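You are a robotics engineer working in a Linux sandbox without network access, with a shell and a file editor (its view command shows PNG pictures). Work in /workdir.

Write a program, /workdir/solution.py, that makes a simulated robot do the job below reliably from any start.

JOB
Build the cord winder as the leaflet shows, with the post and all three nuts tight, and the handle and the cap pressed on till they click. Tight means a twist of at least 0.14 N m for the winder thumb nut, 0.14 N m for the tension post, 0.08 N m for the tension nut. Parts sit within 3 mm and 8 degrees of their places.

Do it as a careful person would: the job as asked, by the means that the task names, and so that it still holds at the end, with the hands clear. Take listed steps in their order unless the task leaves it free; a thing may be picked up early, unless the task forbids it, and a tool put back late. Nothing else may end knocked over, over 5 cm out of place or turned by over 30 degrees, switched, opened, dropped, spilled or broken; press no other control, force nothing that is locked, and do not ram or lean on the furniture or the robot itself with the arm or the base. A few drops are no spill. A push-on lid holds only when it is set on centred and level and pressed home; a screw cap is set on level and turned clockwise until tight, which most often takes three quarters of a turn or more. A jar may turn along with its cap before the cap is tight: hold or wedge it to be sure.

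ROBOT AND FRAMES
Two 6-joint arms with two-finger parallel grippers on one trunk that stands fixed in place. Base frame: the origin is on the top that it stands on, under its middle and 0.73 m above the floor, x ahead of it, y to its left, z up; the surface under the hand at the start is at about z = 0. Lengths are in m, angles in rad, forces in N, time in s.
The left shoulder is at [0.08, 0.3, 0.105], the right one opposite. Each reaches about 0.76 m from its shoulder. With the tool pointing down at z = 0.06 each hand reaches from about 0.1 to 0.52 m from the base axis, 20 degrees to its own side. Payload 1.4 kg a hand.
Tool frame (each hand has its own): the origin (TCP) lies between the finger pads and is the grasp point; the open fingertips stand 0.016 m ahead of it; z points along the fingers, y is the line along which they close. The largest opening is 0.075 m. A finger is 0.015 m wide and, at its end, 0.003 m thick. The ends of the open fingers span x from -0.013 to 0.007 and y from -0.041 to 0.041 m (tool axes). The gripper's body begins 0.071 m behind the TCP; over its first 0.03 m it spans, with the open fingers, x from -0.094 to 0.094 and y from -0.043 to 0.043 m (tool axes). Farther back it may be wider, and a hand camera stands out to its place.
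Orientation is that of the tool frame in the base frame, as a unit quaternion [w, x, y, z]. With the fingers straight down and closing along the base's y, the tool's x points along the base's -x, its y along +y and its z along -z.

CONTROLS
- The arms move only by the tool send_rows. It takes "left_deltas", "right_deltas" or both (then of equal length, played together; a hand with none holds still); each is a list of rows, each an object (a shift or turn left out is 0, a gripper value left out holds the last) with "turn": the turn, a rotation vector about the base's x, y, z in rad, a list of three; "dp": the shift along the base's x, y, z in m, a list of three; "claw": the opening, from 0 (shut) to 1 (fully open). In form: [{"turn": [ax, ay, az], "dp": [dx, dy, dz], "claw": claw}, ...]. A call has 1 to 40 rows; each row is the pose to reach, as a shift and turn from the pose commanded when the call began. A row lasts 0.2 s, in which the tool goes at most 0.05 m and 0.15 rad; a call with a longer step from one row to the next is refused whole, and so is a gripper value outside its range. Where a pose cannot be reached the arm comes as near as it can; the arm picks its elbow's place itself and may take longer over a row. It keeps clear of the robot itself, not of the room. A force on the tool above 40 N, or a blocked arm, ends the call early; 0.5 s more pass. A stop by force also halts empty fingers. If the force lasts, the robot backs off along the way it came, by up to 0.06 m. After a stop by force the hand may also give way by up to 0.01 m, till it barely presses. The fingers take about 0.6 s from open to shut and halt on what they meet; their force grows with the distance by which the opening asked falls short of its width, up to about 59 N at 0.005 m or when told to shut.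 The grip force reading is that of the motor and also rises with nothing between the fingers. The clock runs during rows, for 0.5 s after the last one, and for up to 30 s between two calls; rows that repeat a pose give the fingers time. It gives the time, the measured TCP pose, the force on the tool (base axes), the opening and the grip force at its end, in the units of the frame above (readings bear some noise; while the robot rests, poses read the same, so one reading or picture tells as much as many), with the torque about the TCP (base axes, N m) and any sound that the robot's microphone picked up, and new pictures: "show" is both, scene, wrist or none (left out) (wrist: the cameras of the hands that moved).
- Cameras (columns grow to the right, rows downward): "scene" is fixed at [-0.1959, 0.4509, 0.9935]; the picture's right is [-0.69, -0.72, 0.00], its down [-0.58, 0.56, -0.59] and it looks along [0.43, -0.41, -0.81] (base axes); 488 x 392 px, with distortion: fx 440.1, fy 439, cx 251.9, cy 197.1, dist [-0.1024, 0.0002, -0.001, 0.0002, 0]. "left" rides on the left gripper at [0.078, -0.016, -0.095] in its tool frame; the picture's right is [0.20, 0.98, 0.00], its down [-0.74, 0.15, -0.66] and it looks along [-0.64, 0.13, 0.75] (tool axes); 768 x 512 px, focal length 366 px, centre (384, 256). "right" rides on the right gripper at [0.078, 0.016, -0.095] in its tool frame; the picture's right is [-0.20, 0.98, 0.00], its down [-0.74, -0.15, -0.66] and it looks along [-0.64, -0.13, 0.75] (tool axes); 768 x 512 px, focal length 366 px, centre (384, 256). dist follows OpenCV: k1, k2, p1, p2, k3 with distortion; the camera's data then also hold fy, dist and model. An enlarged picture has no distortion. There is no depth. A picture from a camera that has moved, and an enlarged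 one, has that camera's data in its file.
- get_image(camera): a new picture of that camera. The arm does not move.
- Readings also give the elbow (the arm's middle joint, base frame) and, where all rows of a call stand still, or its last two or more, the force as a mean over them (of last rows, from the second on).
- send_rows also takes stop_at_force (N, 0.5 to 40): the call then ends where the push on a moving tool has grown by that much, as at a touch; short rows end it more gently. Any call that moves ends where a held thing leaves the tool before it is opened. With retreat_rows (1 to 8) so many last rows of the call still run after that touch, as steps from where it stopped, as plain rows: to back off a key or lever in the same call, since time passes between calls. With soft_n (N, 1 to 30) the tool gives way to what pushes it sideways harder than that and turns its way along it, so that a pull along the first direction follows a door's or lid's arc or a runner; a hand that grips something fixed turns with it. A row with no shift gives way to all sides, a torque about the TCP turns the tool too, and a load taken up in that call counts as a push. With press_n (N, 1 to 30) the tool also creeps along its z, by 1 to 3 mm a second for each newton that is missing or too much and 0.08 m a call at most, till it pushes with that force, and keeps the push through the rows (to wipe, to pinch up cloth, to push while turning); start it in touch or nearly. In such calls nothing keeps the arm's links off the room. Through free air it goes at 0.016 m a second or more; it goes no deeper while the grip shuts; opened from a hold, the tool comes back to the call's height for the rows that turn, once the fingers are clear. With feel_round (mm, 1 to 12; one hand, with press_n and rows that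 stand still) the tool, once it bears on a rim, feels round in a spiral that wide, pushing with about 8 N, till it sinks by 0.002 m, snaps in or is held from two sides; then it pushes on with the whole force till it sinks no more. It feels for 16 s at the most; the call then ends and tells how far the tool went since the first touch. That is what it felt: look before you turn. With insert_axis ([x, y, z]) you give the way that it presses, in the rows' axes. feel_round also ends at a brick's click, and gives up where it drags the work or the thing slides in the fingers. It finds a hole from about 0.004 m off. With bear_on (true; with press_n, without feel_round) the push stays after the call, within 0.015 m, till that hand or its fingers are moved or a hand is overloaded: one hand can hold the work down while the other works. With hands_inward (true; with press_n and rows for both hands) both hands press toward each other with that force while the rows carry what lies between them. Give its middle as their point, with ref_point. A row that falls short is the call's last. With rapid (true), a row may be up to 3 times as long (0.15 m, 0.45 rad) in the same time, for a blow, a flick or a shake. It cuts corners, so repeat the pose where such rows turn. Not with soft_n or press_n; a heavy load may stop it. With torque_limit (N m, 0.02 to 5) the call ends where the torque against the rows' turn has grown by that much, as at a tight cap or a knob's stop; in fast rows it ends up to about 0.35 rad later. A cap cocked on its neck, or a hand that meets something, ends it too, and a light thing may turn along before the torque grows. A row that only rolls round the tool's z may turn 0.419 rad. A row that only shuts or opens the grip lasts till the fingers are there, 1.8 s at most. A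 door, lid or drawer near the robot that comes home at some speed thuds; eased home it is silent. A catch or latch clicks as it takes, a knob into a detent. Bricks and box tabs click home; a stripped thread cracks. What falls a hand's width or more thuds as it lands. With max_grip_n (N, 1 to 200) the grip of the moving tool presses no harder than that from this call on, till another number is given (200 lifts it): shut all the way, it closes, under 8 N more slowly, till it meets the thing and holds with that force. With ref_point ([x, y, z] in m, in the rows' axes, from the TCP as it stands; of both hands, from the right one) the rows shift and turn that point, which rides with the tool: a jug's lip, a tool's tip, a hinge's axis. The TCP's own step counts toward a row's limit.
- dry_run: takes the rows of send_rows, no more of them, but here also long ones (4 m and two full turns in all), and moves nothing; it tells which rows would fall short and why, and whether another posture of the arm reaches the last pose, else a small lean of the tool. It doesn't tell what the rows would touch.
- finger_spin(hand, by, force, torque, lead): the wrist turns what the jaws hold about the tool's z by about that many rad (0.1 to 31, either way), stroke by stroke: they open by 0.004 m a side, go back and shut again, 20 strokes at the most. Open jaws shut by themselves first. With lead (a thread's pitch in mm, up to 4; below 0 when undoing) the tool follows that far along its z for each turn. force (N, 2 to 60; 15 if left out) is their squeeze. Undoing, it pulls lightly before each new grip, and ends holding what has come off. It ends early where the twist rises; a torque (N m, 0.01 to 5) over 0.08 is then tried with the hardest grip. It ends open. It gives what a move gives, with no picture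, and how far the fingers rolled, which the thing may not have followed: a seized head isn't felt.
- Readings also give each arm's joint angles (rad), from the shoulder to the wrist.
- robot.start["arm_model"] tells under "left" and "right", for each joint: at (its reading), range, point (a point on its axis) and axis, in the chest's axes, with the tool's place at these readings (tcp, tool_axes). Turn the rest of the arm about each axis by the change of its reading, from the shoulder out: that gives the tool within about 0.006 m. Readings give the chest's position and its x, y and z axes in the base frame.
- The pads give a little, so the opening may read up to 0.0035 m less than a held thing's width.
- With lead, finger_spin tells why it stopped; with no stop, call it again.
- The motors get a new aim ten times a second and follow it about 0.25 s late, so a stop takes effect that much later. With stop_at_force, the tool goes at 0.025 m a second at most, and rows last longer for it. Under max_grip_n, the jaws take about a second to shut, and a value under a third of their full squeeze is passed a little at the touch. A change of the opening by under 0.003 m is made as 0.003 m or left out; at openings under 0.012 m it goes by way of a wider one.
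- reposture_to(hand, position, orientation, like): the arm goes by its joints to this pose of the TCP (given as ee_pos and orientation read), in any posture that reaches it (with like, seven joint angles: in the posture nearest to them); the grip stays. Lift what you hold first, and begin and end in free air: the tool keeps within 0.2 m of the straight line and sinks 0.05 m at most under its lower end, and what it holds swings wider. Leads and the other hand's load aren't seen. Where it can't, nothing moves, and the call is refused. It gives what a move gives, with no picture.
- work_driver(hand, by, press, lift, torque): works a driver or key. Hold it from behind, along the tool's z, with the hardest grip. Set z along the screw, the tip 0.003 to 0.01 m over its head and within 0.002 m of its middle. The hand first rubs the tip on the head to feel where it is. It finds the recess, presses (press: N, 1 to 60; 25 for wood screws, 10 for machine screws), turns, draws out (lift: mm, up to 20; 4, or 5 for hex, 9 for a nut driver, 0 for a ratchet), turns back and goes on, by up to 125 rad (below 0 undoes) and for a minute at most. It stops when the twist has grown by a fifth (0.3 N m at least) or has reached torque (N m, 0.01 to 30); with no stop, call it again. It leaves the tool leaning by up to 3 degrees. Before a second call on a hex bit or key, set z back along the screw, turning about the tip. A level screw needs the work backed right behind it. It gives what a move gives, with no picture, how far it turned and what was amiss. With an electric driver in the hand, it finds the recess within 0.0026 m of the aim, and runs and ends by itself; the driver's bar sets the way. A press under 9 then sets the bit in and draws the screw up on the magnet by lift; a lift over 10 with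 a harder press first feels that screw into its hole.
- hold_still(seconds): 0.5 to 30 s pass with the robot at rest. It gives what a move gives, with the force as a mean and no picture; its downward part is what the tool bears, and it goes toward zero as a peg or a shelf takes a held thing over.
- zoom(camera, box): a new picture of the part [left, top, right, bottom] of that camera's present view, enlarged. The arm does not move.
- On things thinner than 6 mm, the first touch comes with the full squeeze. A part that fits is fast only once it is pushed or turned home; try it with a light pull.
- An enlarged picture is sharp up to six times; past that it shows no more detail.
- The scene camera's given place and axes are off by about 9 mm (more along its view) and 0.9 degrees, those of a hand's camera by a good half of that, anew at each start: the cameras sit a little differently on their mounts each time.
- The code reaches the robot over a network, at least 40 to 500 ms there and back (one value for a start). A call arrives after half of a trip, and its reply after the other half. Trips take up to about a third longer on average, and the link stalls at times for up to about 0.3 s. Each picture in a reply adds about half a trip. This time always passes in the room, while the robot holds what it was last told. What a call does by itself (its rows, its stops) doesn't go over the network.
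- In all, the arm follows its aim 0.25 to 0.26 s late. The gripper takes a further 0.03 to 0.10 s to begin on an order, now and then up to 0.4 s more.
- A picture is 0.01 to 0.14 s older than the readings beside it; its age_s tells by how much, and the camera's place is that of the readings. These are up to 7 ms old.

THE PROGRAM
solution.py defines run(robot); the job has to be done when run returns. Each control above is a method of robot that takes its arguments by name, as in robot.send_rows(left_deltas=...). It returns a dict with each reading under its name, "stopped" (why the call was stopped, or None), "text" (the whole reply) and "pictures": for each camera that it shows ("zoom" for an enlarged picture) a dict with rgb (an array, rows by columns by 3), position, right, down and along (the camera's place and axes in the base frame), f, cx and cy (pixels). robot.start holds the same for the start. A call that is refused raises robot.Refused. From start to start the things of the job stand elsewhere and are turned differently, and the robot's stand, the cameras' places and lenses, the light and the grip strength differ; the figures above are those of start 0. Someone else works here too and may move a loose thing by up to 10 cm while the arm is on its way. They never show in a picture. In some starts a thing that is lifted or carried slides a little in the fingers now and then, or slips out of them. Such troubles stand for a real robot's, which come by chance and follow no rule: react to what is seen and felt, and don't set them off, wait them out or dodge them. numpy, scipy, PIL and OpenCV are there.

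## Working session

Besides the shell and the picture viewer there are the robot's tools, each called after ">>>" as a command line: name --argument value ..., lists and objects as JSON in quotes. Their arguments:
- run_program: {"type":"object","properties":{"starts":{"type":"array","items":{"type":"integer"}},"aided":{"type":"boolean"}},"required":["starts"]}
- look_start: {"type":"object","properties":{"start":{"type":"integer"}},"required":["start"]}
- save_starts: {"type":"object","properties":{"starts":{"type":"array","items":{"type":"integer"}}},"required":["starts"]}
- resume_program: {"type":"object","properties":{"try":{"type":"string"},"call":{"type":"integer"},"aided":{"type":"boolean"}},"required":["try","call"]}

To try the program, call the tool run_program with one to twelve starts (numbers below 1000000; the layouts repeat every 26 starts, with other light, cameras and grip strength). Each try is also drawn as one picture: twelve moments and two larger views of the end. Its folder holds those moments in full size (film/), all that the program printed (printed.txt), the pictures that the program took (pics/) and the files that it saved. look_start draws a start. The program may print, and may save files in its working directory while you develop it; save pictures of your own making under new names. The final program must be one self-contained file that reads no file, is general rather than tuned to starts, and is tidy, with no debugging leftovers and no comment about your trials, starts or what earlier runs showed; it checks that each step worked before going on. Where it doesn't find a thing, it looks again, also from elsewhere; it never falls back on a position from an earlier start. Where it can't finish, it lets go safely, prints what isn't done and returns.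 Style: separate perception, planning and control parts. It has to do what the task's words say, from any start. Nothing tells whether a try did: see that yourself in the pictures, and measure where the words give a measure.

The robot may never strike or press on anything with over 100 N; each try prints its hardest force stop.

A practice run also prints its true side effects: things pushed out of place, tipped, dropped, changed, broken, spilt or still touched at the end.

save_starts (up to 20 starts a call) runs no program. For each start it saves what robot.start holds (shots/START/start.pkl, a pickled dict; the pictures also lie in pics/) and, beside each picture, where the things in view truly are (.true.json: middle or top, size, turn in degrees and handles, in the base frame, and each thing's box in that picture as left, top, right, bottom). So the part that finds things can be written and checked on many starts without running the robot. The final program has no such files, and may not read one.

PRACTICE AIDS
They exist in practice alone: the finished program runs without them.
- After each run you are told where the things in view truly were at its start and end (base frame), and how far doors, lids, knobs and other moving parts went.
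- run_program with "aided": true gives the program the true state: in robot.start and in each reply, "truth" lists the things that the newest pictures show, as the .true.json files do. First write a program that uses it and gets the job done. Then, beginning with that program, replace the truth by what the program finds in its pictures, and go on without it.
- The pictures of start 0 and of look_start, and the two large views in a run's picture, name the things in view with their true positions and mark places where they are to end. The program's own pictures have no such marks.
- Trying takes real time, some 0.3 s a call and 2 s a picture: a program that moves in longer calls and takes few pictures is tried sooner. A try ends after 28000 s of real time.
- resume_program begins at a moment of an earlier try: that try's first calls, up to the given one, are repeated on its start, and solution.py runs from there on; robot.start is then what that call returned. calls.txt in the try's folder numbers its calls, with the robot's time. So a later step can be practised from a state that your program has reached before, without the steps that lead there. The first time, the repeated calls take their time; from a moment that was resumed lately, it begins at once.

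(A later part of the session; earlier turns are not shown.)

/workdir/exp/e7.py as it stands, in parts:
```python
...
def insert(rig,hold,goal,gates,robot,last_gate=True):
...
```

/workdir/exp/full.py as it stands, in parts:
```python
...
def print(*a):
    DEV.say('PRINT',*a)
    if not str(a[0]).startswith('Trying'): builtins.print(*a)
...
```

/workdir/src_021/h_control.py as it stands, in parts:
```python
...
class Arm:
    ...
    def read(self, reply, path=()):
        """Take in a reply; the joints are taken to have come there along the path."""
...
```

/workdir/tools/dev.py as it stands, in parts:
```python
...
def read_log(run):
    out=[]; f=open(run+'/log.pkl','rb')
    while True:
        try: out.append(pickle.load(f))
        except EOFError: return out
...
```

>>> run_program --starts '[39,40,41,42,43,44,45,46,47,48,49,50]' --aided true

```text
start 39: the program ran to its end; ended at 331 s after 120 calls; force stops 0; side effects: none; picture: runs/022_start39/film.png
truly, at the start (base frame, m): crank wheel middle [0.188, 0.115, 0.031], turned 51.0 degrees; idler gear middle [0.128, -0.136, 0.01], turned -137.0 degrees; reel pinion middle [0.33, 0.062, 0.035], turned 156.0 degrees; drive flange middle [0.278, -0.216, 0.006], turned -156.0 degrees; reel core middle [0.565, -0.296, 0.034], turned 131.0 degrees; top flange middle [0.756, -0.272, 0.006], turned 130.0 degrees; tension disc middle [0.422, -0.334, 0.02], turned -41.0 degrees; tension disc middle [0.471, -0.377, 0.023], turned -41.0 degrees; tension spring middle [0.733, -0.349, 0.007], turned 148.0 degrees; cord guide middle [0.594, -0.331, 0.041], turned -41.0 degrees; idler cap middle [0.455, -0.034, 0.006], turned 119.0 degrees; crank handle middle [-0.001, 0.107, 0.009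], turned -99.0 degrees; winder thumb nut middle [0.422, -0.073, 0.007], turned 93.0 degrees; tension post middle [0.375, -0.176, 0.023], turned -112.0 degrees; tension nut middle [0.531, -0.143, 0.007], turned -9.0 degrees; winder parts board middle [0.489, -0.338, 0.013], turned -41.0 degrees
truly, at the end (base frame, m): crank wheel middle [0.169, 0.126, 0.031], turned 74.0 degrees; idler gear middle [0.128, -0.136, 0.01], turned -137.0 degrees; reel pinion middle [0.367, -0.018, 0.035], turned 110.0 degrees; drive flange middle [0.278, -0.216, 0.006], turned -156.0 degrees; reel core middle [0.565, -0.296, 0.034], turned 131.0 degrees; tension disc middle [0.422, -0.334, 0.02], turned -41.0 degrees; tension disc middle [0.471, -0.377, 0.023], turned -41.0 degrees; cord guide middle [0.594, -0.331, 0.041], turned -41.0 degrees; winder thumb nut middle [0.585, -0.43, 0.007], turned 99.0 degrees; idler cap middle [0.453, -0.042, 0.006], turned 109.0 degrees; crank handle middle [-0.001, 0.107, 0.009], turned -99.0 degrees; winder thumb nut middle [0.422, -0.073, 0.007], turned 93.0 degrees; tension post middle [0.375, -0.176, 0.023], turned -112.0 degrees; tension nut middle [0.531, -0.143, 0.007], turned -9.0 degrees; cord winder leaflet middle [0.453, 0.111, 0.133], turned -32.0 degrees; winder parts board middle [0.489, -0.338, 0.013], turned -41.0 degrees
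Not done: reel pinion, idler gear, crank wheel, crank handle, idler cap, thumb nut on the crank wheel, drive flange, reel core, top flange, thumb nut on the reel, tension post, lower tension disc, upper tension disc, tension spring, cord guide, tension nut
cpu 60 mem 219

start 40: the program ran to its end; ended at 279 s after 105 calls; force stops 0; side effects: none; picture: runs/022_start40/film.png
truly, at the start (base frame, m): crank wheel middle [0.1, -0.159, 0.031], turned -160.0 degrees; idler gear middle [0.485, 0.021, 0.01], turned 10.0 degrees; reel pinion middle [0.434, -0.236, 0.035], turned 50.0 degrees; drive flange middle [0.433, -0.396, 0.006], turned -14.0 degrees; reel core middle [0.202, -0.264, 0.022], turned 11.0 degrees; top flange middle [0.325, -0.42, 0.009], turned -12.0 degrees; tension disc middle [0.304, -0.495, 0.02], turned -90.0 degrees; tension disc middle [0.304, -0.56, 0.023], turned -90.0 degrees; tension spring middle [0.211, -0.478, 0.007], turned -146.0 degrees; cord guide middle [0.42, -0.622, 0.041], turned -90.0 degrees; winder thumb nut middle [0.291, -0.229, 0.021], turned 102.0 degrees; idler cap middle [0.322, -0.057, 0.006], turned 29.0 degrees; crank handle middle [0.385, -0.019, 0.009], turned 3.0 degrees; winder thumb nut middle [0.258, -0.399, 0.007], turned -91.0 degrees; tension post middle [0.256, -0.533, 0.021], turned 40.0 degrees; tension nut middle [0.488, -0.607, 0.007], turned 127.0 degrees
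truly, at the end (base frame, m): crank wheel middle [0.1, -0.159, 0.031], turned -160.0 degrees; idler gear middle [0.485, 0.021, 0.01], turned 10.0 degrees; reel pinion middle [0.434, -0.236, 0.035], turned 50.0 degrees; drive flange middle [0.433, -0.396, 0.006], turned -14.0 degrees; reel core middle [0.202, -0.264, 0.022], turned 11.0 degrees; top flange middle [0.325, -0.42, 0.009], turned -12.0 degrees; tension disc middle [0.304, -0.495, 0.02], turned -90.0 degrees; tension disc middle [0.304, -0.56, 0.023], turned -90.0 degrees; tension spring middle [0.211, -0.478, 0.007], turned -146.0 degrees; cord guide middle [0.42, -0.622, 0.041], turned -90.0 degrees; winder thumb nut middle [0.291, -0.229, 0.021], turned 102.0 degrees; idler cap middle [0.322, -0.057, 0.006], turned 29.0 degrees; crank handle middle [0.385, -0.019, 0.009], turned 3.0 degrees; winder thumb nut middle [0.258, -0.399, 0.007], turned -91.0 degrees; tension post middle [0.256, -0.533, 0.021], turned 40.0 degrees; tension nut middle [0.488, -0.607, 0.007], turned 127.0 degrees
Not done: reel pinion, idler gear, crank wheel, crank handle, idler cap, thumb nut on the crank wheel, drive flange, reel core, top flange, thumb nut on the reel, tension post, lower tension disc, upper tension disc, tension spring, cord guide, tension nut
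cpu 53 mem 237

start 41: the program ran to its end; ended at 285 s after 108 calls; force stops 0; side effects: none; picture: runs/022_start41/film.png
truly, at the start (base frame, m): idler gear middle [0.208, -0.206, 0.01], turned -88.0 degrees; reel pinion middle [0.22, -0.04, 0.035], turned 135.0 degrees; drive flange middle [0.158, -0.629, 0.006], turned -129.0 degrees; reel core middle [0.306, -0.249, 0.036], turned -38.0 degrees; top flange middle [0.518, -0.702, 0.006], turned 112.0 degrees; tension disc middle [0.327, -0.473, 0.02], turned -96.0 degrees; tension disc middle [0.32, -0.537, 0.023], turned -96.0 degrees; tension spring middle [0.184, -0.465, 0.007], turned 127.0 degrees; cord guide middle [0.43, -0.61, 0.041], turned -96.0 degrees; winder thumb nut middle [0.279, -0.68, 0.007], turned -4.0 degrees; idler cap middle [0.042, -0.097, 0.006], turned -50.0 degrees; crank handle middle [0.313, -0.029, 0.009], turned 107.0 degrees; winder thumb nut middle [0.443, -0.393, 0.007], turned -131.0 degrees; tension post middle [0.329, -0.626, 0.017], turned -62.0 degrees; tension nut middle [0.335, -0.339, 0.021], turned -127.0 degrees; winder parts board middle [0.362, -0.529, 0.013], turned -96.0 degrees
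truly, at the end (base frame, m): crank wheel middle [0.269, 0.212, 0.031], turned -144.0 degrees; idler gear middle [0.208, -0.206, 0.01], turned -88.0 degrees; reel pinion middle [0.22, -0.04, 0.035], turned 135.0 degrees; drive flange middle [0.158, -0.629, 0.006], turned -129.0 degrees; reel core middle [0.306, -0.249, 0.036], turned -38.0 degrees; top flange middle [0.518, -0.702, 0.006], turned 112.0 degrees; tension disc middle [0.327, -0.473, 0.02], turned -96.0 degrees; tension disc middle [0.32, -0.537, 0.023], turned -96.0 degrees; tension spring middle [0.184, -0.465, 0.007], turned 127.0 degrees; cord guide middle [0.43, -0.61, 0.041], turned -96.0 degrees; winder thumb nut middle [0.279, -0.68, 0.007], turned -4.0 degrees; idler cap middle [0.042, -0.097, 0.006], turned -50.0 degrees; crank handle middle [0.313, -0.029, 0.009], turned 107.0 degrees; winder thumb nut middle [0.443, -0.393, 0.007], turned -131.0 degrees; tension post middle [0.329, -0.626, 0.017], turned -62.0 degrees; tension nut middle [0.335, -0.339, 0.021], turned -127.0 degrees
Not done: reel pinion, idler gear, crank wheel, crank handle, idler cap, thumb nut on the crank wheel, drive flange, reel core, top flange, thumb nut on the reel, tension post, lower tension disc, upper tension disc, tension spring, cord guide, tension nut
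cpu 50 mem 232

start 42: the program ran to its end; ended at 231 s after 96 calls; force stops 0; side effects: none; picture: runs/022_start42/film.png
truly, at the start (base frame, m): crank wheel middle [0.434, -0.03, 0.031], turned 138.0 degrees; idler gear middle [0.085, -0.103, 0.01], turned -55.0 degrees; reel pinion middle [0.263, 0.106, 0.035], turned 72.0 degrees; drive flange middle [0.656, -0.144, 0.006], turned -122.0 degrees; reel core middle [0.4, -0.246, 0.022], turned -88.0 degrees; top flange middle [0.778, -0.294, 0.006], turned 124.0 degrees; tension disc middle [0.479, -0.325, 0.02], turned -55.0 degrees; tension disc middle [0.517, -0.378, 0.023], turned -55.0 degrees; cord guide middle [0.647, -0.361, 0.041], turned -55.0 degrees; winder thumb nut middle [0.571, -0.364, 0.019], turned 64.0 degrees; idler cap middle [0.124, 0.16, 0.006], turned -19.0 degrees; crank handle middle [0.252, -0.235, 0.009], turned 50.0 degrees; winder thumb nut middle [0.499, -0.171, 0.007], turned -37.0 degrees; tension post middle [0.52, -0.1, 0.009], turned -89.0 degrees; tension nut middle [0.48, -0.408, 0.019], turned -179.0 degrees; winder parts board middle [0.543, -0.344, 0.013], turned -55.0 degrees
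truly, at the end (base frame, m): crank wheel middle [0.434, -0.03, 0.031], turned 138.0 degrees; idler gear middle [0.085, -0.103, 0.01], turned -55.0 degrees; reel pinion middle [0.263, 0.106, 0.035], turned 72.0 degrees; drive flange middle [0.656, -0.144, 0.006], turned -122.0 degrees; reel core middle [0.4, -0.246, 0.022], turned -88.0 degrees; top flange middle [0.778, -0.294, 0.006], turned 124.0 degrees; tension disc middle [0.479, -0.325, 0.02], turned -55.0 degrees; tension disc middle [0.517, -0.378, 0.023], turned -55.0 degrees; tension spring middle [0.318, -0.307, 0.007], turned -134.0 degrees; cord guide middle [0.647, -0.361, 0.041], turned -55.0 degrees; winder thumb nut middle [0.571, -0.364, 0.019], turned 64.0 degrees; idler cap middle [0.124, 0.16, 0.006], turned -19.0 degrees; crank handle middle [0.252, -0.235, 0.009], turned 50.0 degrees; winder thumb nut middle [0.499, -0.171, 0.007], turned -37.0 degrees; tension post middle [0.52, -0.1, 0.009], turned -89.0 degrees; tension nut middle [0.48, -0.408, 0.019], turned -179.0 degrees
Not done: reel pinion, idler gear, crank wheel, crank handle, idler cap, thumb nut on the crank wheel, drive flange, reel core, top flange, thumb nut on the reel, tension post, lower tension disc, upper tension disc, tension spring, cord guide, tension nut
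cpu 38 mem 222

start 43: the program ran to its end; ended at 269 s after 104 calls; force stops 0; side effects: none; picture: runs/022_start43/film.png
truly, at the start (base frame, m): crank wheel middle [0.186, -0.134, 0.031], turned -96.0 degrees; idler gear middle [0.033, 0.126, 0.01], turned -82.0 degrees; reel pinion middle [0.106, -0.067, 0.035], turned 51.0 degrees; drive flange middle [0.697, -0.336, 0.006], turned -117.0 degrees; reel core middle [0.409, -0.175, 0.036], turned 157.0 degrees; top flange middle [0.693, -0.162, 0.006], turned -119.0 degrees; tension disc middle [0.494, -0.276, 0.02], turned -45.0 degrees; tension disc middle [0.54, -0.322, 0.023], turned -45.0 degrees; cord guide middle [0.666, -0.284, 0.041], turned -45.0 degrees; winder thumb nut middle [0.375, -0.262, 0.007], turned -14.0 degrees; crank handle middle [0.152, 0.158, 0.009], turned 48.0 degrees; winder thumb nut middle [0.524, -0.076, 0.007], turned -39.0 degrees; tension post middle [0.569, -0.426, 0.012], turned -68.0 degrees; tension nut middle [0.356, -0.315, 0.007], turned 22.0 degrees; winder parts board middle [0.56, -0.285, 0.013], turned -45.0 degrees; cord winder leaflet middle [0.534, 0.098, 0.133], turned -45.0 degrees
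truly, at the end (base frame, m): crank wheel middle [0.186, -0.134, 0.031], turned -96.0 degrees; idler gear middle [0.033, 0.126, 0.01], turned -82.0 degrees; reel pinion middle [0.106, -0.067, 0.035], turned 51.0 degrees; drive flange middle [0.697, -0.336, 0.006], turned -117.0 degrees; reel core middle [0.409, -0.175, 0.036], turned 157.0 degrees; top flange middle [0.693, -0.162, 0.006], turned -119.0 degrees; tension disc middle [0.494, -0.276, 0.02], turned -45.0 degrees; tension disc middle [0.54, -0.322, 0.023], turned -45.0 degrees; tension spring middle [0.321, -0.087, 0.021], turned -65.0 degrees; cord guide middle [0.666, -0.284, 0.041], turned -45.0 degrees; winder thumb nut middle [0.375, -0.262, 0.007], turned -14.0 degrees; crank handle middle [0.152, 0.158, 0.009], turned 48.0 degrees; winder thumb nut middle [0.524, -0.076, 0.007], turned -39.0 degrees; tension post middle [0.569, -0.426, 0.012], turned -68.0 degrees; tension nut middle [0.356, -0.315, 0.007], turned 22.0 degrees; winder parts board middle [0.56, -0.285, 0.013], turned -45.0 degrees
Not done: reel pinion, idler gear, crank wheel, crank handle, idler cap, thumb nut on the crank wheel, drive flange, reel core, top flange, thumb nut on the reel, tension post, lower tension disc, upper tension disc, tension spring, cord guide, tension nut
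cpu 52 mem 233

start 44: the program ran to its end; ended at 262 s after 104 calls; force stops 0; side effects: none; picture: runs/022_start44/film.png
truly, at the start (base frame, m): crank wheel middle [0.353, 0.522, 0.031], turned 169.0 degrees; idler gear middle [0.167, 0.072, 0.01], turned -21.0 degrees; reel pinion middle [0.251, 0.303, 0.035], turned 67.0 degrees; drive flange middle [0.446, 0.003, 0.006], turned -141.0 degrees; reel core middle [0.43, -0.163, 0.034], turned -173.0 degrees; top flange middle [0.3, -0.344, 0.006], turned 42.0 degrees; tension disc middle [0.276, -0.094, 0.02], turned -90.0 degrees; cord guide middle [0.393, -0.22, 0.041], turned -90.0 degrees; winder thumb nut middle [0.467, 0.166, 0.007], turned -123.0 degrees; crank handle middle [0.432, 0.277, 0.009], turned -42.0 degrees; winder thumb nut middle [0.163, 0.155, 0.007], turned 175.0 degrees; tension post middle [0.175, -0.191, 0.009], turned -167.0 degrees; tension nut middle [0.453, -0.296, 0.007], turned -53.0 degrees; winder parts board middle [0.318, -0.146, 0.013], turned -90.0 degrees; cord cone middle [0.64, -0.295, 0.083], turned -90.0 degrees; cord winder leaflet middle [0.609, 0.116, 0.133], turned -92.0 degrees
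truly, at the end (base frame, m): idler gear middle [0.167, 0.072, 0.01], turned -21.0 degrees; reel pinion middle [0.251, 0.303, 0.035], turned 67.0 degrees; drive flange middle [0.446, 0.003, 0.006], turned -141.0 degrees; reel core middle [0.43, -0.163, 0.034], turned -173.0 degrees; top flange middle [0.3, -0.344, 0.006], turned 42.0 degrees; tension disc middle [0.276, -0.094, 0.02], turned -90.0 degrees; tension disc middle [0.277, -0.159, 0.023], turned -90.0 degrees; tension spring middle [0.174, -0.1, 0.007], turned -109.0 degrees; cord guide middle [0.393, -0.22, 0.041], turned -90.0 degrees; winder thumb nut middle [0.467, 0.166, 0.007], turned -123.0 degrees; crank handle middle [0.432, 0.277, 0.009], turned -42.0 degrees; winder thumb nut middle [0.163, 0.155, 0.007], turned 175.0 degrees; tension post middle [0.175, -0.191, 0.009], turned -167.0 degrees; tension nut middle [0.453, -0.296, 0.007], turned -53.0 degrees; winder parts board middle [0.318, -0.146, 0.013], turned -90.0 degrees
Not done: reel pinion, idler gear, crank wheel, crank handle, idler cap, thumb nut on the crank wheel, drive flange, reel core, top flange, thumb nut on the reel, tension post, lower tension disc, upper tension disc, tension spring, cord guide, tension nut
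cpu 38 mem 225

start 45: the program ran to its end; ended at 392 s after 132 calls; force stops 0; side effects: none; picture: runs/022_start45/film.png
truly, at the start (base frame, m): crank wheel middle [0.07, -0.097, 0.031], turned 62.0 degrees; idler gear middle [0.248, 0.084, 0.01], turned -150.0 degrees; reel pinion middle [0.189, -0.138, 0.035], turned -93.0 degrees; drive flange middle [0.417, -0.035, 0.006], turned 7.0 degrees; reel core middle [0.469, -0.196, 0.022], turned 135.0 degrees; top flange middle [0.268, -0.163, 0.006], turned -29.0 degrees; tension disc middle [0.515, -0.282, 0.02], turned -47.0 degrees; tension disc middle [0.559, -0.33, 0.023], turned -47.0 degrees; cord guide middle [0.686, -0.296, 0.041], turned -47.0 degrees; winder thumb nut middle [0.452, -0.101, 0.007], turned 2.0 degrees; idler cap middle [0.132, 0.178, 0.006], turned -85.0 degrees; crank handle middle [0.173, 0.019, 0.009], turned 89.0 degrees; winder thumb nut middle [0.475, -0.361, 0.009], turned -122.0 degrees; tension post middle [0.481, -0.091, 0.009], turned -11.0 degrees; tension nut middle [0.296, -0.236, 0.007], turned -174.0 degrees; winder parts board middle [0.581, -0.293, 0.013], turned -47.0 degrees
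truly, at the end (base frame, m): crank wheel middle [0.07, -0.097, 0.031], turned 62.0 degrees; idler gear middle [0.248, 0.084, 0.01], turned -150.0 degrees; reel pinion middle [0.189, -0.138, 0.035], turned -93.0 degrees; drive flange middle [0.417, -0.035, 0.006], turned 7.0 degrees; reel core middle [0.469, -0.196, 0.022], turned 135.0 degrees; top flange middle [0.268, -0.163, 0.006], turned -29.0 degrees; tension disc middle [0.515, -0.282, 0.02], turned -47.0 degrees; tension disc middle [0.559, -0.33, 0.023], turned -47.0 degrees; tension spring middle [0.504, -0.412, 0.007], turned 75.0 degrees; cord guide middle [0.686, -0.296, 0.041], turned -47.0 degrees; winder thumb nut middle [0.452, -0.101, 0.007], turned 2.0 degrees; idler cap middle [0.132, 0.178, 0.006], turned -85.0 degrees; crank handle middle [0.173, 0.019, 0.009], turned 89.0 degrees; winder thumb nut middle [0.475, -0.361, 0.009], turned -122.0 degrees; tension post middle [0.481, -0.091, 0.009], turned -11.0 degrees; tension nut middle [0.296, -0.236, 0.007], turned -174.0 degrees
Not done: reel pinion, idler gear, crank wheel, crank handle, idler cap, thumb nut on the crank wheel, drive flange, reel core, top flange, thumb nut on the reel, tension post, lower tension disc, upper tension disc, tension spring, cord guide, tension nut
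cpu 51 mem 232

start 46: the program ran to its end; ended at 244 s after 97 calls; force stops 0; side effects: none; picture: runs/022_start46/film.png
truly, at the start (base frame, m): crank wheel middle [0.372, 0.167, 0.031], turned -137.0 degrees; idler gear middle [0.185, -0.26, 0.01], turned 12.0 degrees; reel pinion middle [0.158, 0.192, 0.035], turned 54.0 degrees; drive flange middle [0.25, -0.103, 0.006], turned 143.0 degrees; reel core middle [0.179, -0.104, 0.022], turned -54.0 degrees; top flange middle [0.422, -0.312, 0.006], turned -82.0 degrees; tension disc middle [0.15, -0.471, 0.02], turned -66.0 degrees; tension disc middle [0.176, -0.53, 0.023], turned -66.0 degrees; cord guide middle [0.307, -0.539, 0.041], turned -66.0 degrees; winder thumb nut middle [0.206, -0.44, 0.019], turned -150.0 degrees; idler cap middle [0.218, 0.119, 0.006], turned 172.0 degrees; crank handle middle [0.424, -0.101, 0.009], turned -175.0 degrees; winder thumb nut middle [0.456, -0.239, 0.007], turned 4.0 degrees; tension post middle [0.361, -0.539, 0.013], turned 28.0 degrees; tension nut middle [0.402, -0.57, 0.007], turned -138.0 degrees; cord winder leaflet middle [0.61, -0.099, 0.133], turned -90.0 degrees
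truly, at the end (base frame, m): crank wheel middle [0.372, 0.167, 0.031], turned -137.0 degrees; idler gear middle [0.185, -0.26, 0.01], turned 12.0 degrees; reel pinion middle [0.158, 0.192, 0.035], turned 54.0 degrees; drive flange middle [0.25, -0.103, 0.006], turned 143.0 degrees; reel core middle [0.179, -0.104, 0.022], turned -54.0 degrees; top flange middle [0.422, -0.312, 0.006], turned -82.0 degrees; tension disc middle [0.15, -0.471, 0.02], turned -66.0 degrees; tension disc middle [0.176, -0.53, 0.023], turned -66.0 degrees; tension spring middle [0.244, -0.597, 0.007], turned -99.0 degrees; cord guide middle [0.307, -0.539, 0.041], turned -66.0 degrees; winder thumb nut middle [0.206, -0.44, 0.019], turned -150.0 degrees; idler cap middle [0.218, 0.119, 0.006], turned 172.0 degrees; crank handle middle [0.424, -0.101, 0.009], turned -175.0 degrees; winder thumb nut middle [0.456, -0.239, 0.007], turned 4.0 degrees; tension post middle [0.361, -0.539, 0.013], turned 28.0 degrees; tension nut middle [0.402, -0.57, 0.007], turned -138.0 degrees
Not done: reel pinion, idler gear, crank wheel, crank handle, idler cap, thumb nut on the crank wheel, drive flange, reel core, top flange, thumb nut on the reel, tension post, lower tension disc, upper tension disc, tension spring, cord guide, tension nut
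cpu 40 mem 222

start 47: the program ran to its end; ended at 315 s after 120 calls; force stops 0; side effects: none; picture: runs/022_start47/film.png
truly, at the start (base frame, m): crank wheel middle [0.238, 0.137, 0.031], turned 149.0 degrees; idler gear middle [0.403, 0.042, 0.01], turned 44.0 degrees; reel pinion middle [0.113, 0.021, 0.035], turned 142.0 degrees; drive flange middle [0.658, -0.414, 0.006], turned -18.0 degrees; reel core middle [0.33, -0.121, 0.036], turned -148.0 degrees; top flange middle [0.275, -0.188, 0.006], turned -42.0 degrees; tension disc middle [0.494, -0.276, 0.02], turned -45.0 degrees; tension disc middle [0.54, -0.322, 0.023], turned -45.0 degrees; tension spring middle [0.397, -0.323, 0.007], turned 111.0 degrees; cord guide middle [0.666, -0.284, 0.041], turned -45.0 degrees; winder thumb nut middle [0.454, -0.221, 0.007], turned -74.0 degrees; idler cap middle [0.069, 0.128, 0.006], turned -84.0 degrees; crank handle middle [0.231, -0.082, 0.009], turned -79.0 degrees; winder thumb nut middle [0.497, -0.419, 0.007], turned -175.0 degrees; tension post middle [0.375, -0.155, 0.023], turned -125.0 degrees; tension nut middle [0.695, -0.134, 0.007], turned -62.0 degrees
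truly, at the end (base frame, m): crank wheel middle [0.238, 0.137, 0.031], turned 149.0 degrees; idler gear middle [0.403, 0.042, 0.01], turned 44.0 degrees; reel pinion middle [0.113, 0.021, 0.035], turned 142.0 degrees; drive flange middle [0.658, -0.414, 0.006], turned -18.0 degrees; reel core middle [0.33, -0.121, 0.036], turned -148.0 degrees; top flange middle [0.275, -0.188, 0.006], turned -42.0 degrees; tension disc middle [0.494, -0.276, 0.02], turned -45.0 degrees; tension disc middle [0.54, -0.322, 0.023], turned -45.0 degrees; tension spring middle [0.397, -0.323, 0.007], turned 111.0 degrees; cord guide middle [0.666, -0.284, 0.041], turned -45.0 degrees; winder thumb nut middle [0.454, -0.221, 0.007], turned -74.0 degrees; idler cap middle [0.069, 0.128, 0.006], turned -84.0 degrees; crank handle middle [0.231, -0.082, 0.009], turned -79.0 degrees; winder thumb nut middle [0.497, -0.419, 0.007], turned -175.0 degrees; tension post middle [0.375, -0.155, 0.023], turned -125.0 degrees; tension nut middle [0.695, -0.134, 0.007], turned -62.0 degrees
Not done: reel pinion, idler gear, crank wheel, crank handle, idler cap, thumb nut on the crank wheel, drive flange, reel core, top flange, thumb nut on the reel, tension post, lower tension disc, upper tension disc, tension spring, cord guide, tension nut
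cpu 38 mem 219

start 48: the program ran to its end; ended at 222 s after 91 calls; force stops 0; side effects: none; picture: runs/022_start48/film.png
truly, at the start (base frame, m): reel pinion middle [0.269, 0.17, 0.035], turned 38.0 degrees; drive flange middle [0.491, -0.197, 0.006], turned -41.0 degrees; reel core middle [0.243, -0.285, 0.022], turned -78.0 degrees; top flange middle [0.242, -0.403, 0.006], turned 146.0 degrees; tension disc middle [0.497, -0.32, 0.02], turned -46.0 degrees; tension disc middle [0.542, -0.367, 0.023], turned -46.0 degrees; tension spring middle [0.453, -0.438, 0.007], turned -28.0 degrees; cord guide middle [0.668, -0.33, 0.041], turned -46.0 degrees; winder thumb nut middle [0.538, -0.534, 0.007], turned 7.0 degrees; crank handle middle [0.323, -0.045, 0.009], turned -10.0 degrees; winder thumb nut middle [0.443, -0.287, 0.012], turned -136.0 degrees; tension post middle [0.288, -0.138, 0.023], turned 22.0 degrees; tension nut middle [0.638, -0.489, 0.007], turned 7.0 degrees; winder parts board middle [0.563, -0.329, 0.013], turned -46.0 degrees; cord winder leaflet middle [0.548, 0.022, 0.133], turned -42.0 degrees; cord cone middle [0.799, -0.163, 0.083], turned -45.0 degrees
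truly, at the end (base frame, m): crank wheel middle [0.093, 0.092, 0.031], turned -167.0 degrees; idler gear middle [0.242, 0.055, 0.01], turned -134.0 degrees; reel pinion middle [0.269, 0.17, 0.035], turned 38.0 degrees; drive flange middle [0.491, -0.197, 0.006], turned -41.0 degrees; reel core middle [0.243, -0.285, 0.022], turned -78.0 degrees; top flange middle [0.242, -0.403, 0.006], turned 146.0 degrees; tension disc middle [0.497, -0.32, 0.02], turned -46.0 degrees; tension disc middle [0.542, -0.367, 0.023], turned -46.0 degrees; tension spring middle [0.453, -0.438, 0.007], turned -28.0 degrees; cord guide middle [0.668, -0.33, 0.041], turned -46.0 degrees; winder thumb nut middle [0.538, -0.534, 0.007], turned 7.0 degrees; crank handle middle [0.323, -0.045, 0.009], turned -10.0 degrees; winder thumb nut middle [0.443, -0.287, 0.012], turned -136.0 degrees; tension post middle [0.288, -0.138, 0.023], turned 22.0 degrees; tension nut middle [0.638, -0.489, 0.007], turned 7.0 degrees; winder parts board middle [0.563, -0.329, 0.013], turned -46.0 degrees
Not done: reel pinion, idler gear, crank wheel, crank handle, idler cap, thumb nut on the crank wheel, drive flange, reel core, top flange, thumb nut on the reel, tension post, lower tension disc, upper tension disc, tension spring, cord guide, tension nut
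cpu 35 mem 220

start 49: the program ran to its end; ended at 221 s after 89 calls; force stops 0; side effects: none; picture: runs/022_start49/film.png
truly, at the start (base frame, m): crank wheel middle [0.233, 0.147, 0.031], turned -179.0 degrees; idler gear middle [-0.001, 0.193, 0.01], turned 62.0 degrees; reel pinion middle [0.087, -0.096, 0.035], turned -92.0 degrees; drive flange middle [0.456, -0.078, 0.006], turned 129.0 degrees; reel core middle [0.24, -0.199, 0.022], turned 90.0 degrees; top flange middle [0.655, -0.434, 0.006], turned 105.0 degrees; tension disc middle [0.51, -0.258, 0.02], turned -45.0 degrees; tension disc middle [0.556, -0.304, 0.023], turned -45.0 degrees; tension spring middle [0.588, -0.392, 0.007], turned -125.0 degrees; cord guide middle [0.682, -0.267, 0.041], turned -45.0 degrees; winder thumb nut middle [0.393, -0.145, 0.021], turned 59.0 degrees; idler cap middle [0.314, 0.051, 0.006], turned -156.0 degrees; crank handle middle [0.102, -0.012, 0.009], turned 81.0 degrees; winder thumb nut middle [0.483, -0.136, 0.007], turned -56.0 degrees; tension post middle [0.576, -0.244, 0.021], turned -25.0 degrees; tension nut middle [0.711, -0.16, 0.007], turned -1.0 degrees
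truly, at the end (base frame, m): crank wheel middle [0.233, 0.147, 0.031], turned -179.0 degrees; idler gear middle [-0.001, 0.193, 0.01], turned 62.0 degrees; reel pinion middle [0.087, -0.096, 0.035], turned -92.0 degrees; drive flange middle [0.456, -0.078, 0.006], turned 129.0 degrees; reel core middle [0.24, -0.199, 0.022], turned 90.0 degrees; tension disc middle [0.51, -0.258, 0.02], turned -45.0 degrees; tension disc middle [0.556, -0.304, 0.023], turned -45.0 degrees; cord guide middle [0.682, -0.267, 0.041], turned -45.0 degrees; winder thumb nut middle [0.393, -0.145, 0.021], turned 59.0 degrees; idler cap middle [0.314, 0.051, 0.006], turned -156.0 degrees; crank handle middle [0.102, -0.012, 0.009], turned 81.0 degrees; winder thumb nut middle [0.483, -0.136, 0.007], turned -56.0 degrees; tension post middle [0.576, -0.244, 0.021], turned -25.0 degrees; tension nut middle [0.711, -0.16, 0.007], turned -1.0 degrees; winder parts board middle [0.576, -0.267, 0.013], turned -45.0 degrees; cord winder leaflet middle [0.559, 0.087, 0.133], turned -43.0 degrees
Not done: reel pinion, idler gear, crank wheel, crank handle, idler cap, thumb nut on the crank wheel, drive flange, reel core, top flange, thumb nut on the reel, tension post, lower tension disc, upper tension disc, tension spring, cord guide, tension nut
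cpu 39 mem 224

start 50: the program ran to its end; ended at 245 s after 86 calls; force stops 0; side effects: none; picture: runs/022_start50/film.png
truly, at the start (base frame, m): crank wheel middle [0.122, 0.119, 0.031], turned 163.0 degrees; idler gear middle [-0.032, 0.121, 0.01], turned -20.0 degrees; reel pinion middle [0.175, 0.002, 0.035], turned 66.0 degrees; drive flange middle [0.293, -0.146, 0.006], turned -31.0 degrees; reel core middle [0.371, -0.011, 0.022], turned 132.0 degrees; top flange middle [0.463, -0.064, 0.006], turned -166.0 degrees; tension disc middle [0.541, -0.302, 0.02], turned -37.0 degrees; tension disc middle [0.593, -0.341, 0.023], turned -37.0 degrees; tension spring middle [0.508, -0.183, 0.007], turned -178.0 degrees; cord guide middle [0.712, -0.286, 0.041], turned -37.0 degrees; winder thumb nut middle [0.541, -0.469, 0.007], turned 64.0 degrees; idler cap middle [0.044, -0.142, 0.006], turned -113.0 degrees; crank handle middle [0.243, 0.085, 0.009], turned -95.0 degrees; winder thumb nut middle [0.477, -0.429, 0.007], turned 93.0 degrees; tension post middle [0.423, -0.177, 0.023], turned 51.0 degrees; tension nut middle [0.527, -0.122, 0.007], turned -57.0 degrees
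truly, at the end (base frame, m): crank wheel middle [0.122, 0.119, 0.031], turned 163.0 degrees; idler gear middle [-0.032, 0.121, 0.01], turned -20.0 degrees; reel pinion middle [0.175, 0.002, 0.035], turned 66.0 degrees; drive flange middle [0.293, -0.146, 0.006], turned -31.0 degrees; reel core middle [0.368, -0.022, 0.022], turned 128.0 degrees; top flange middle [0.457, -0.077, 0.006], turned -167.0 degrees; tension disc middle [0.541, -0.302, 0.02], turned -37.0 degrees; tension disc middle [0.593, -0.341, 0.023], turned -37.0 degrees; tension spring middle [0.508, -0.183, 0.007], turned -178.0 degrees; cord guide middle [0.712, -0.286, 0.041], turned -37.0 degrees; winder thumb nut middle [0.541, -0.469, 0.007], turned 64.0 degrees; idler cap middle [0.044, -0.142, 0.006], turned -113.0 degrees; crank handle middle [0.2, 0.04, 0.009], turned -177.0 degrees; winder thumb nut middle [0.477, -0.429, 0.007], turned 93.0 degrees; tension post middle [0.423, -0.177, 0.023], turned 51.0 degrees; tension nut middle [0.527, -0.122, 0.007], turned -57.0 degrees
Not done: reel pinion, idler gear, crank wheel, crank handle, idler cap, thumb nut on the crank wheel, drive flange, reel core, top flange, thumb nut on the reel, tension post, lower tension disc, upper tension disc, tension spring, cord guide, tension nut
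cpu 37 mem 217
```

View /workdir/runs/022_start39/film.png

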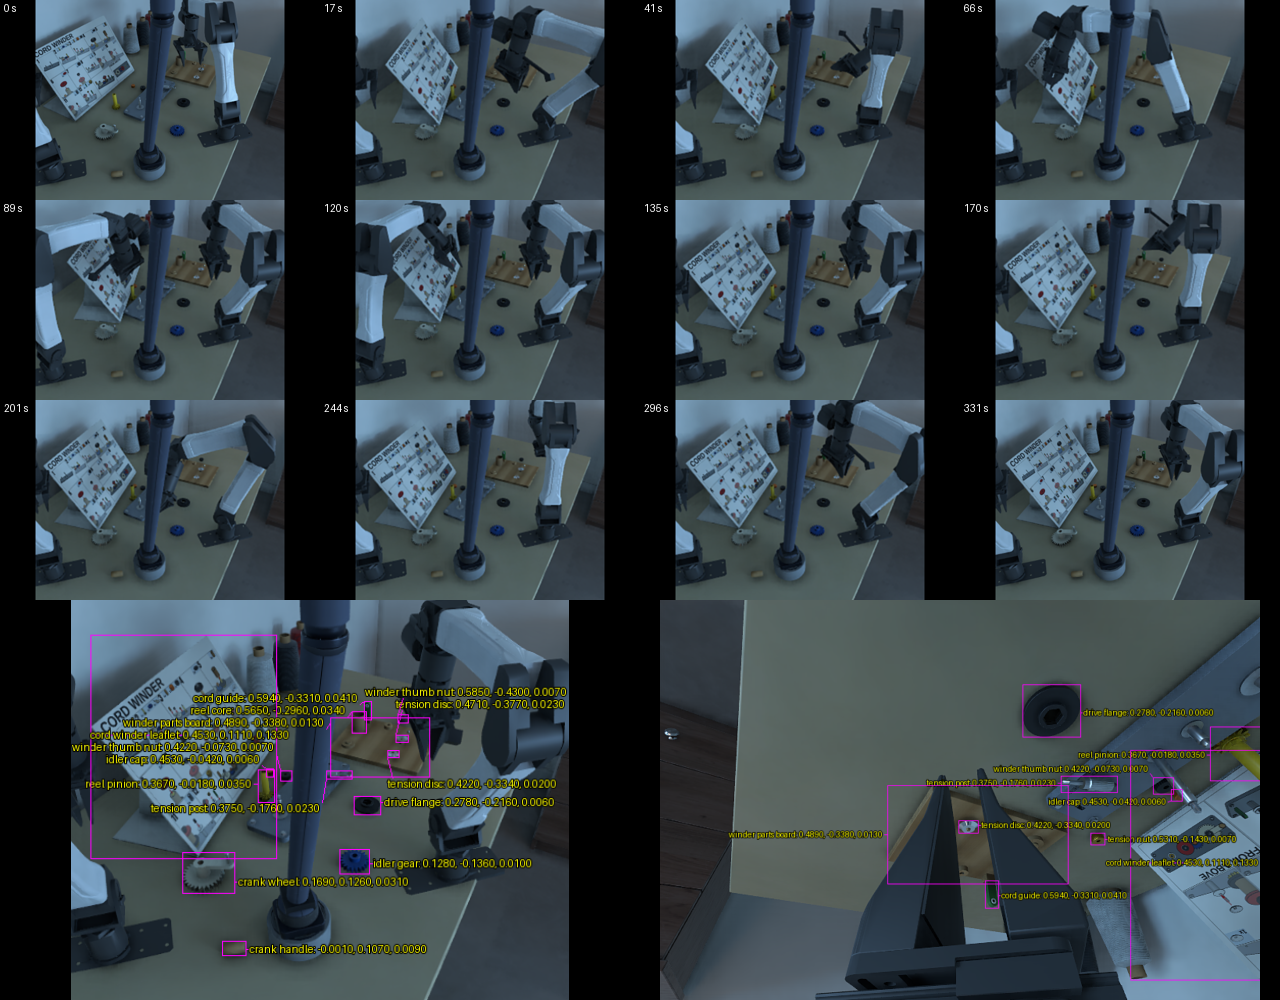

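```bash
cd /workdir && cat > tools/moved.py <<'E'
# when did true things move in an aided run
import sys; sys.path.insert(0,'/workdir/tools')
import dev,numpy as np
np.set_printoptions(suppress=True,precision=0)
for run in sys.argv[2:]:
    L=dev.read_log('/workdir/runs/'+run); last={}; print(run)
    for n,name,kw,r,t in L:
        if n>int(sys.argv[1]): break
        for th in r.get('truth',[]):
            k=th['name']
            if k in('tension disc','winder thumb nut','cord cone'): continue
            c=np.array(th['centre'])*1e3
            if k in last and np.linalg.norm(c-last[k][1])>2: print('  ',k,last[k][0],'->',n,last[k][1],c,last[k][2],th['yaw'])
            if k not in last and 'leaflet' in k: print('   leaflet',n,c,th['yaw'])
            last[k]=(n,c,th['yaw'])
E
python tools/moved.py 200 $(cd runs; ls -d 022*); head -30 runs/022_start39/calls.txt | cut -c1-200
```

```text
022_start39
   leaflet 1 [508. 149. 133.] -45.0
   reel pinion 2 -> 3 [330.  62.  35.] [367. -18.  35.] 156.0 110.0
   idler cap 2 -> 3 [455. -34.   6.] [453. -39.   6.] 119.0 119.0
   cord winder leaflet 2 -> 3 [508. 149. 133.] [449.  75. 134.] -45.0 -21.0
   cord winder leaflet 3 -> 5 [449.  75. 134.] [449.  77. 133.] -21.0 -21.0
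   idler cap 27 -> 28 [453. -39.   6.] [453. -42.   6.] 119.0 109.0
   cord winder leaflet 25 -> 28 [449.  77. 133.] [464.  67. 133.] -21.0 -23.0
   crank wheel 44 -> 45 [188. 115.  31.] [169. 126.  31.] 51.0 74.0
   cord winder leaflet 43 -> 102 [464.  67. 133.] [452. 109. 133.] -23.0 -32.0
   cord winder leaflet 102 -> 103 [452. 109. 133.] [453. 111. 133.] -32.0 -32.0
022_start40
   leaflet 6 [ 606. -253.  133.] -91.0
022_start41
   leaflet 5 [ 607. -247.  133.] -89.0
022_start42
   leaflet 1 [525. 114. 133.] -47.0
022_start43
   leaflet 0 [534.  98. 133.] -45.0
022_start44
   leaflet 0 [609. 116. 133.] -92.0
022_start45
   leaflet 1 [521.  99. 133.] -46.0
022_start46
   leaflet 0 [610. -99. 133.] -90.0
022_start47
   leaflet 6 [536. 118. 133.] -44.0
022_start48
   leaflet 0 [548.  22. 133.] -42.0
022_start49
   leaflet 10 [559.  87. 133.] -43.0
022_start50
   reel core 2 -> 3 [371. -11.  22.] [368. -22.  22.] 132.0 129.0
   top flange 2 -> 3 [463. -64.   6.] [457. -75.   6.] -166.0 -166.0
   crank handle 2 -> 3 [243.  85.   9.] [198.  40.  10.] -95.0 -177.0
   crank handle 3 -> 4 [198.  40.  10.] [200.  40.   9.] -177.0 -177.0
   leaflet 10 [441.  71. 133.] -25.0
   cord winder leaflet 27 -> 28 [441.  71. 133.] [452.  64. 133.] -25.0 -26.0
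1 3.0 s send_rows
2 4.2 s reposture_to
3 6.3 s send_rows
4 7.4 s reposture_to
5 11.4 s send_rows
6 11.8 s get_image
7 17.0 s send_rows
8 17.3 s get_image
9 22.4 s send_rows
10 22.7 s get_image
11 25.1 s send_rows
12 25.4 s get_image
13 35.1 s send_rows
14 35.5 s get_image
15 40.7 s send_rows
16 41.1 s get_image
17 47.6 s send_rows
18 52.6 s send_rows
19 53.0 s get_image
20 56.7 s send_rows
21 57.0 s get_image
22 66.1 s send_rows
23 67.5 s send_rows
24 67.9 s get_image
25 73.3 s send_rows
26 73.7 s get_image
27 78.9 s send_rows
28 83.0 s send_rows
29 83.3 s get_image
30 89.5 s send_rows
```

```bash
cd /workdir && cat > /tmp/s1.py <<'E'
exec(open('/workdir/tools/rp.py').read())
import glob,os
np.set_printoptions(precision=3)
for run in sorted(glob.glob('runs/022*'))+sorted(glob.glob('runs/020*')):
    L=dev.read_log(run); s=L[0][3]
    lf=next(((np.array(th['centre']),th['yaw']) for n,name,kw,r,t in L for th in r.get('truth',[]) if 'leaflet' in th['name']),None)
    print(run[5:],np.array(s['left_ee_pos']),np.array(s['right_ee_pos']),lf)
ims=[]
for r in (39,50,42):
    row=[cv2.resize(cv2.imread(sorted(glob.glob(f'runs/022_start{r}/pics/*_{c}.png'))[0]),(500,380)) for c in('scene','left','right')]
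    ims.append(np.hstack(row))
cv2.imwrite('v/a.png',np.vstack(ims))
E
python /tmp/s1.py; grep -n -A42 "^def find_leaflet" src/*.py | cut -d- -f3- | cut -c1-170; sed -n 84,96p src/c_models.py
```

```text
022_start39 [0.291 0.375 0.122] [ 0.396 -0.295  0.118] (array([0.508, 0.149, 0.133]), -45.0)
022_start40 [0.398 0.295 0.113] [ 0.189 -0.629  0.116] (array([ 0.606, -0.253,  0.133]), -91.0)
022_start41 [0.398 0.296 0.116] [ 0.161 -0.543  0.126] (array([ 0.607, -0.247,  0.133]), -89.0)
022_start42 [0.298 0.244 0.129] [ 0.395 -0.295  0.12 ] (array([0.525, 0.114, 0.133]), -47.0)
022_start43 [0.297 0.243 0.137] [ 0.397 -0.296  0.119] (array([0.534, 0.098, 0.133]), -45.0)
022_start44 [0.397 0.295 0.113] [ 0.396 -0.296  0.119] (array([0.609, 0.116, 0.133]), -92.0)
022_start45 [0.291 0.374 0.114] [ 0.397 -0.295  0.118] (array([0.521, 0.099, 0.133]), -46.0)
022_start46 [0.395 0.295 0.117] [ 0.398 -0.295  0.119] (array([ 0.61 , -0.099,  0.133]), -90.0)
022_start47 [0.294 0.244 0.147] [ 0.396 -0.295  0.12 ] (array([0.536, 0.118, 0.133]), -44.0)
022_start48 [0.304 0.296 0.132] [ 0.397 -0.295  0.119] (array([0.548, 0.022, 0.133]), -42.0)
022_start49 [0.304 0.295 0.132] [ 0.397 -0.295  0.119] (array([0.559, 0.087, 0.133]), -43.0)
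022_start50 [0.291 0.379 0.115] [ 0.397 -0.295  0.118] (array([0.441, 0.071, 0.133]), -25.0)
020_start78 [0.396 0.295 0.112] [ 0.397 -0.295  0.118] (array([ 0.541, -0.149,  0.133]), -86.0)
020_start79 [0.287 0.373 0.115] [ 0.396 -0.295  0.119] (array([0.53 , 0.126, 0.133]), -45.0)
020_start80 [0.304 0.295 0.136] [ 0.396 -0.295  0.119] (array([0.575, 0.083, 0.133]), -45.0)
020_start81 [0.298 0.243 0.127] [ 0.189 -0.629  0.116] (array([ 0.528, -0.032,  0.133]), -45.0)
020_start82 [0.397 0.295 0.124] [ 0.397 -0.295  0.126] (array([0.545, 0.158, 0.133]), -87.0)
020_start83 [0.396 0.295 0.117] [ 0.189 -0.629  0.121] (array([ 0.562, -0.225,  0.133]), -88.0)
020_start84 [0.291 0.374 0.114] [ 0.396 -0.296  0.118] (array([0.526, 0.103, 0.133]), -41.0)
020_start85 [0.297 0.244 0.126] [ 0.398 -0.295  0.119] (array([0.538, 0.097, 0.133]), -44.0)
020_start86 [0.397 0.296 0.112] [ 0.397 -0.295  0.118] (array([0.61 , 0.132, 0.133]), -88.0)
020_start87 [0.397 0.295 0.113] [ 0.396 -0.295  0.119] (array([ 0.551, -0.123,  0.133]), -92.0)
020_start88 [0.305 0.296 0.116] [ 0.397 -0.296  0.127] (array([0.552, 0.069, 0.133]), -48.0)
020_start90 [0.395 0.295 0.113] [ 0.189 -0.629  0.119] (array([ 0.614, -0.264,  0.133]), -90.0)
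src/f_finding.py:115:def find_leaflet(views):
    """The pose of the leaflet's stand, from its white face against the table, or None."""
    rim = np.array([(x, 0, 0, 1) for x in np.linspace(-195, 195, 14)]
                   + [(side * 211, y, -side, 0) for side in (1, -1) for y in np.linspace(20, 160, 5)])
    images = [(view, view.picture.tones() @ np.float32([1, 0, -2]), view.hand_mask(view.picture, 8)) for view in views]

    def scores(places, offset):
        poses = hinged(twist(EZ), places[:, 2])
        poses[:, :2, 3] = places[:, :2]
        pairs = np.vstack([np.c_[rim[:, :2] + sign * offset * rim[:, 2:], np.zeros(len(rim))] for sign in (1, -1)]) * MM
        points = apply_each(poses @ LEAFLET_FACE, pairs).astype(np.float32)
        total, count = 0.0, 1e-3
        for view, whiteness, hand in images:
            pixels = view.pixels(points)
            u, v = np.clip(pixels, 0, view.picture.bounds[1]).astype(int).transpose(2, 0, 1)
            seen = np.logical_and(*np.split(view.picture.contains(pixels) & ~hand[v, u], 2, axis=1))
            total = total + seen * np.tanh(np.subtract(*np.split(whiteness[v, u], 2, axis=1)) / 0.4)
            count = count + seen
        return (total / np.maximum(count, 1)).mean(1)

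    found = []
    for yaw in np.arange(-155, -24, 5) * DEG:
        places = lattice(np.arange(0.3, 0.8, 0.02), np.arange(-0.5, 0.5, 0.02), [yaw])
        merit = scores(places, 20)
        found.append((merit.max(), places[merit.argmax()]))
    refined = []
    for _, place in sorted(found, key=lambda item: -item[0])[:4]:
        for offset in (12, 6, 4):
            steps = np.linspace(-1.5, 1.5, 7) * offset
            places = place + lattice(steps * MM, steps * MM, steps * 0.25 * DEG)
            merit = scores(places, offset)
            place = places[merit.argmax()]
        refined.append((merit.max(), place))
    merit, (x, y, yaw) = max(refined, key=lambda item: item[0])
    return upright(x, y, 0, yaw) if merit > 0.4 else None


def turn_to_arm(picture, T, others):
    """The turn by whole teeth that lays the arm of a crank wheel, in the pose T, on the one in the picture."""
    window = picture.around(CRANK.mesh, apply(T, ARM_TOP * MM * EZ), 25 * MM, 0.6 * MM)

    def evidence(turn):
        edges = Edges(window, CRANK_ARM, T @ turn, others, 150)
             *spindle(CRANK_X, 15, 55, 64), *spindle(IDLER_X, 10, 35, 42.4), *spindle(REEL_X, 9, 87, 96.4))
LETTERING = box(28, 100, -42, -28, 13, 14.02)

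BOARD_TOP, BOARD_HOLE = 12, (67.5, 12.8, 22)
BOARD = Mesh(box(-92.3, 92.3, -112.7, 112.7, 0, BOARD_TOP),
             tube(3.4, 11, 11, BOARD_HOLE[2], 24) + [*BOARD_HOLE[:2], 0],
             lathe([(0, 11), (16, 11), (16, 19.4), (7.5, 19.4), (7.5, 22.3), (0, 22.3)], 24, (-52.4, 75)),
             cylinder(2.5, 11, 21, 16, (65, -45)), box(67, 81, 65, 85, 11, 24.7))

# The leaflet's frame lies in its face; the wall stands behind it.
LEAFLET_FACE = pose(np.array([0, -96.5, 1.5]) * MM, rot(60 * DEG * EX))
LEAFLET = Mesh(box(-211, 211, 0, 301, -3, 0))
BEHIND_LEAFLET = Mesh(box(-215, 215, -90, 100, 0, 12), box(-215, 215, 30, 100, 0, 230), box(-2000, 2000, 150, 500, 0, 1500))
```

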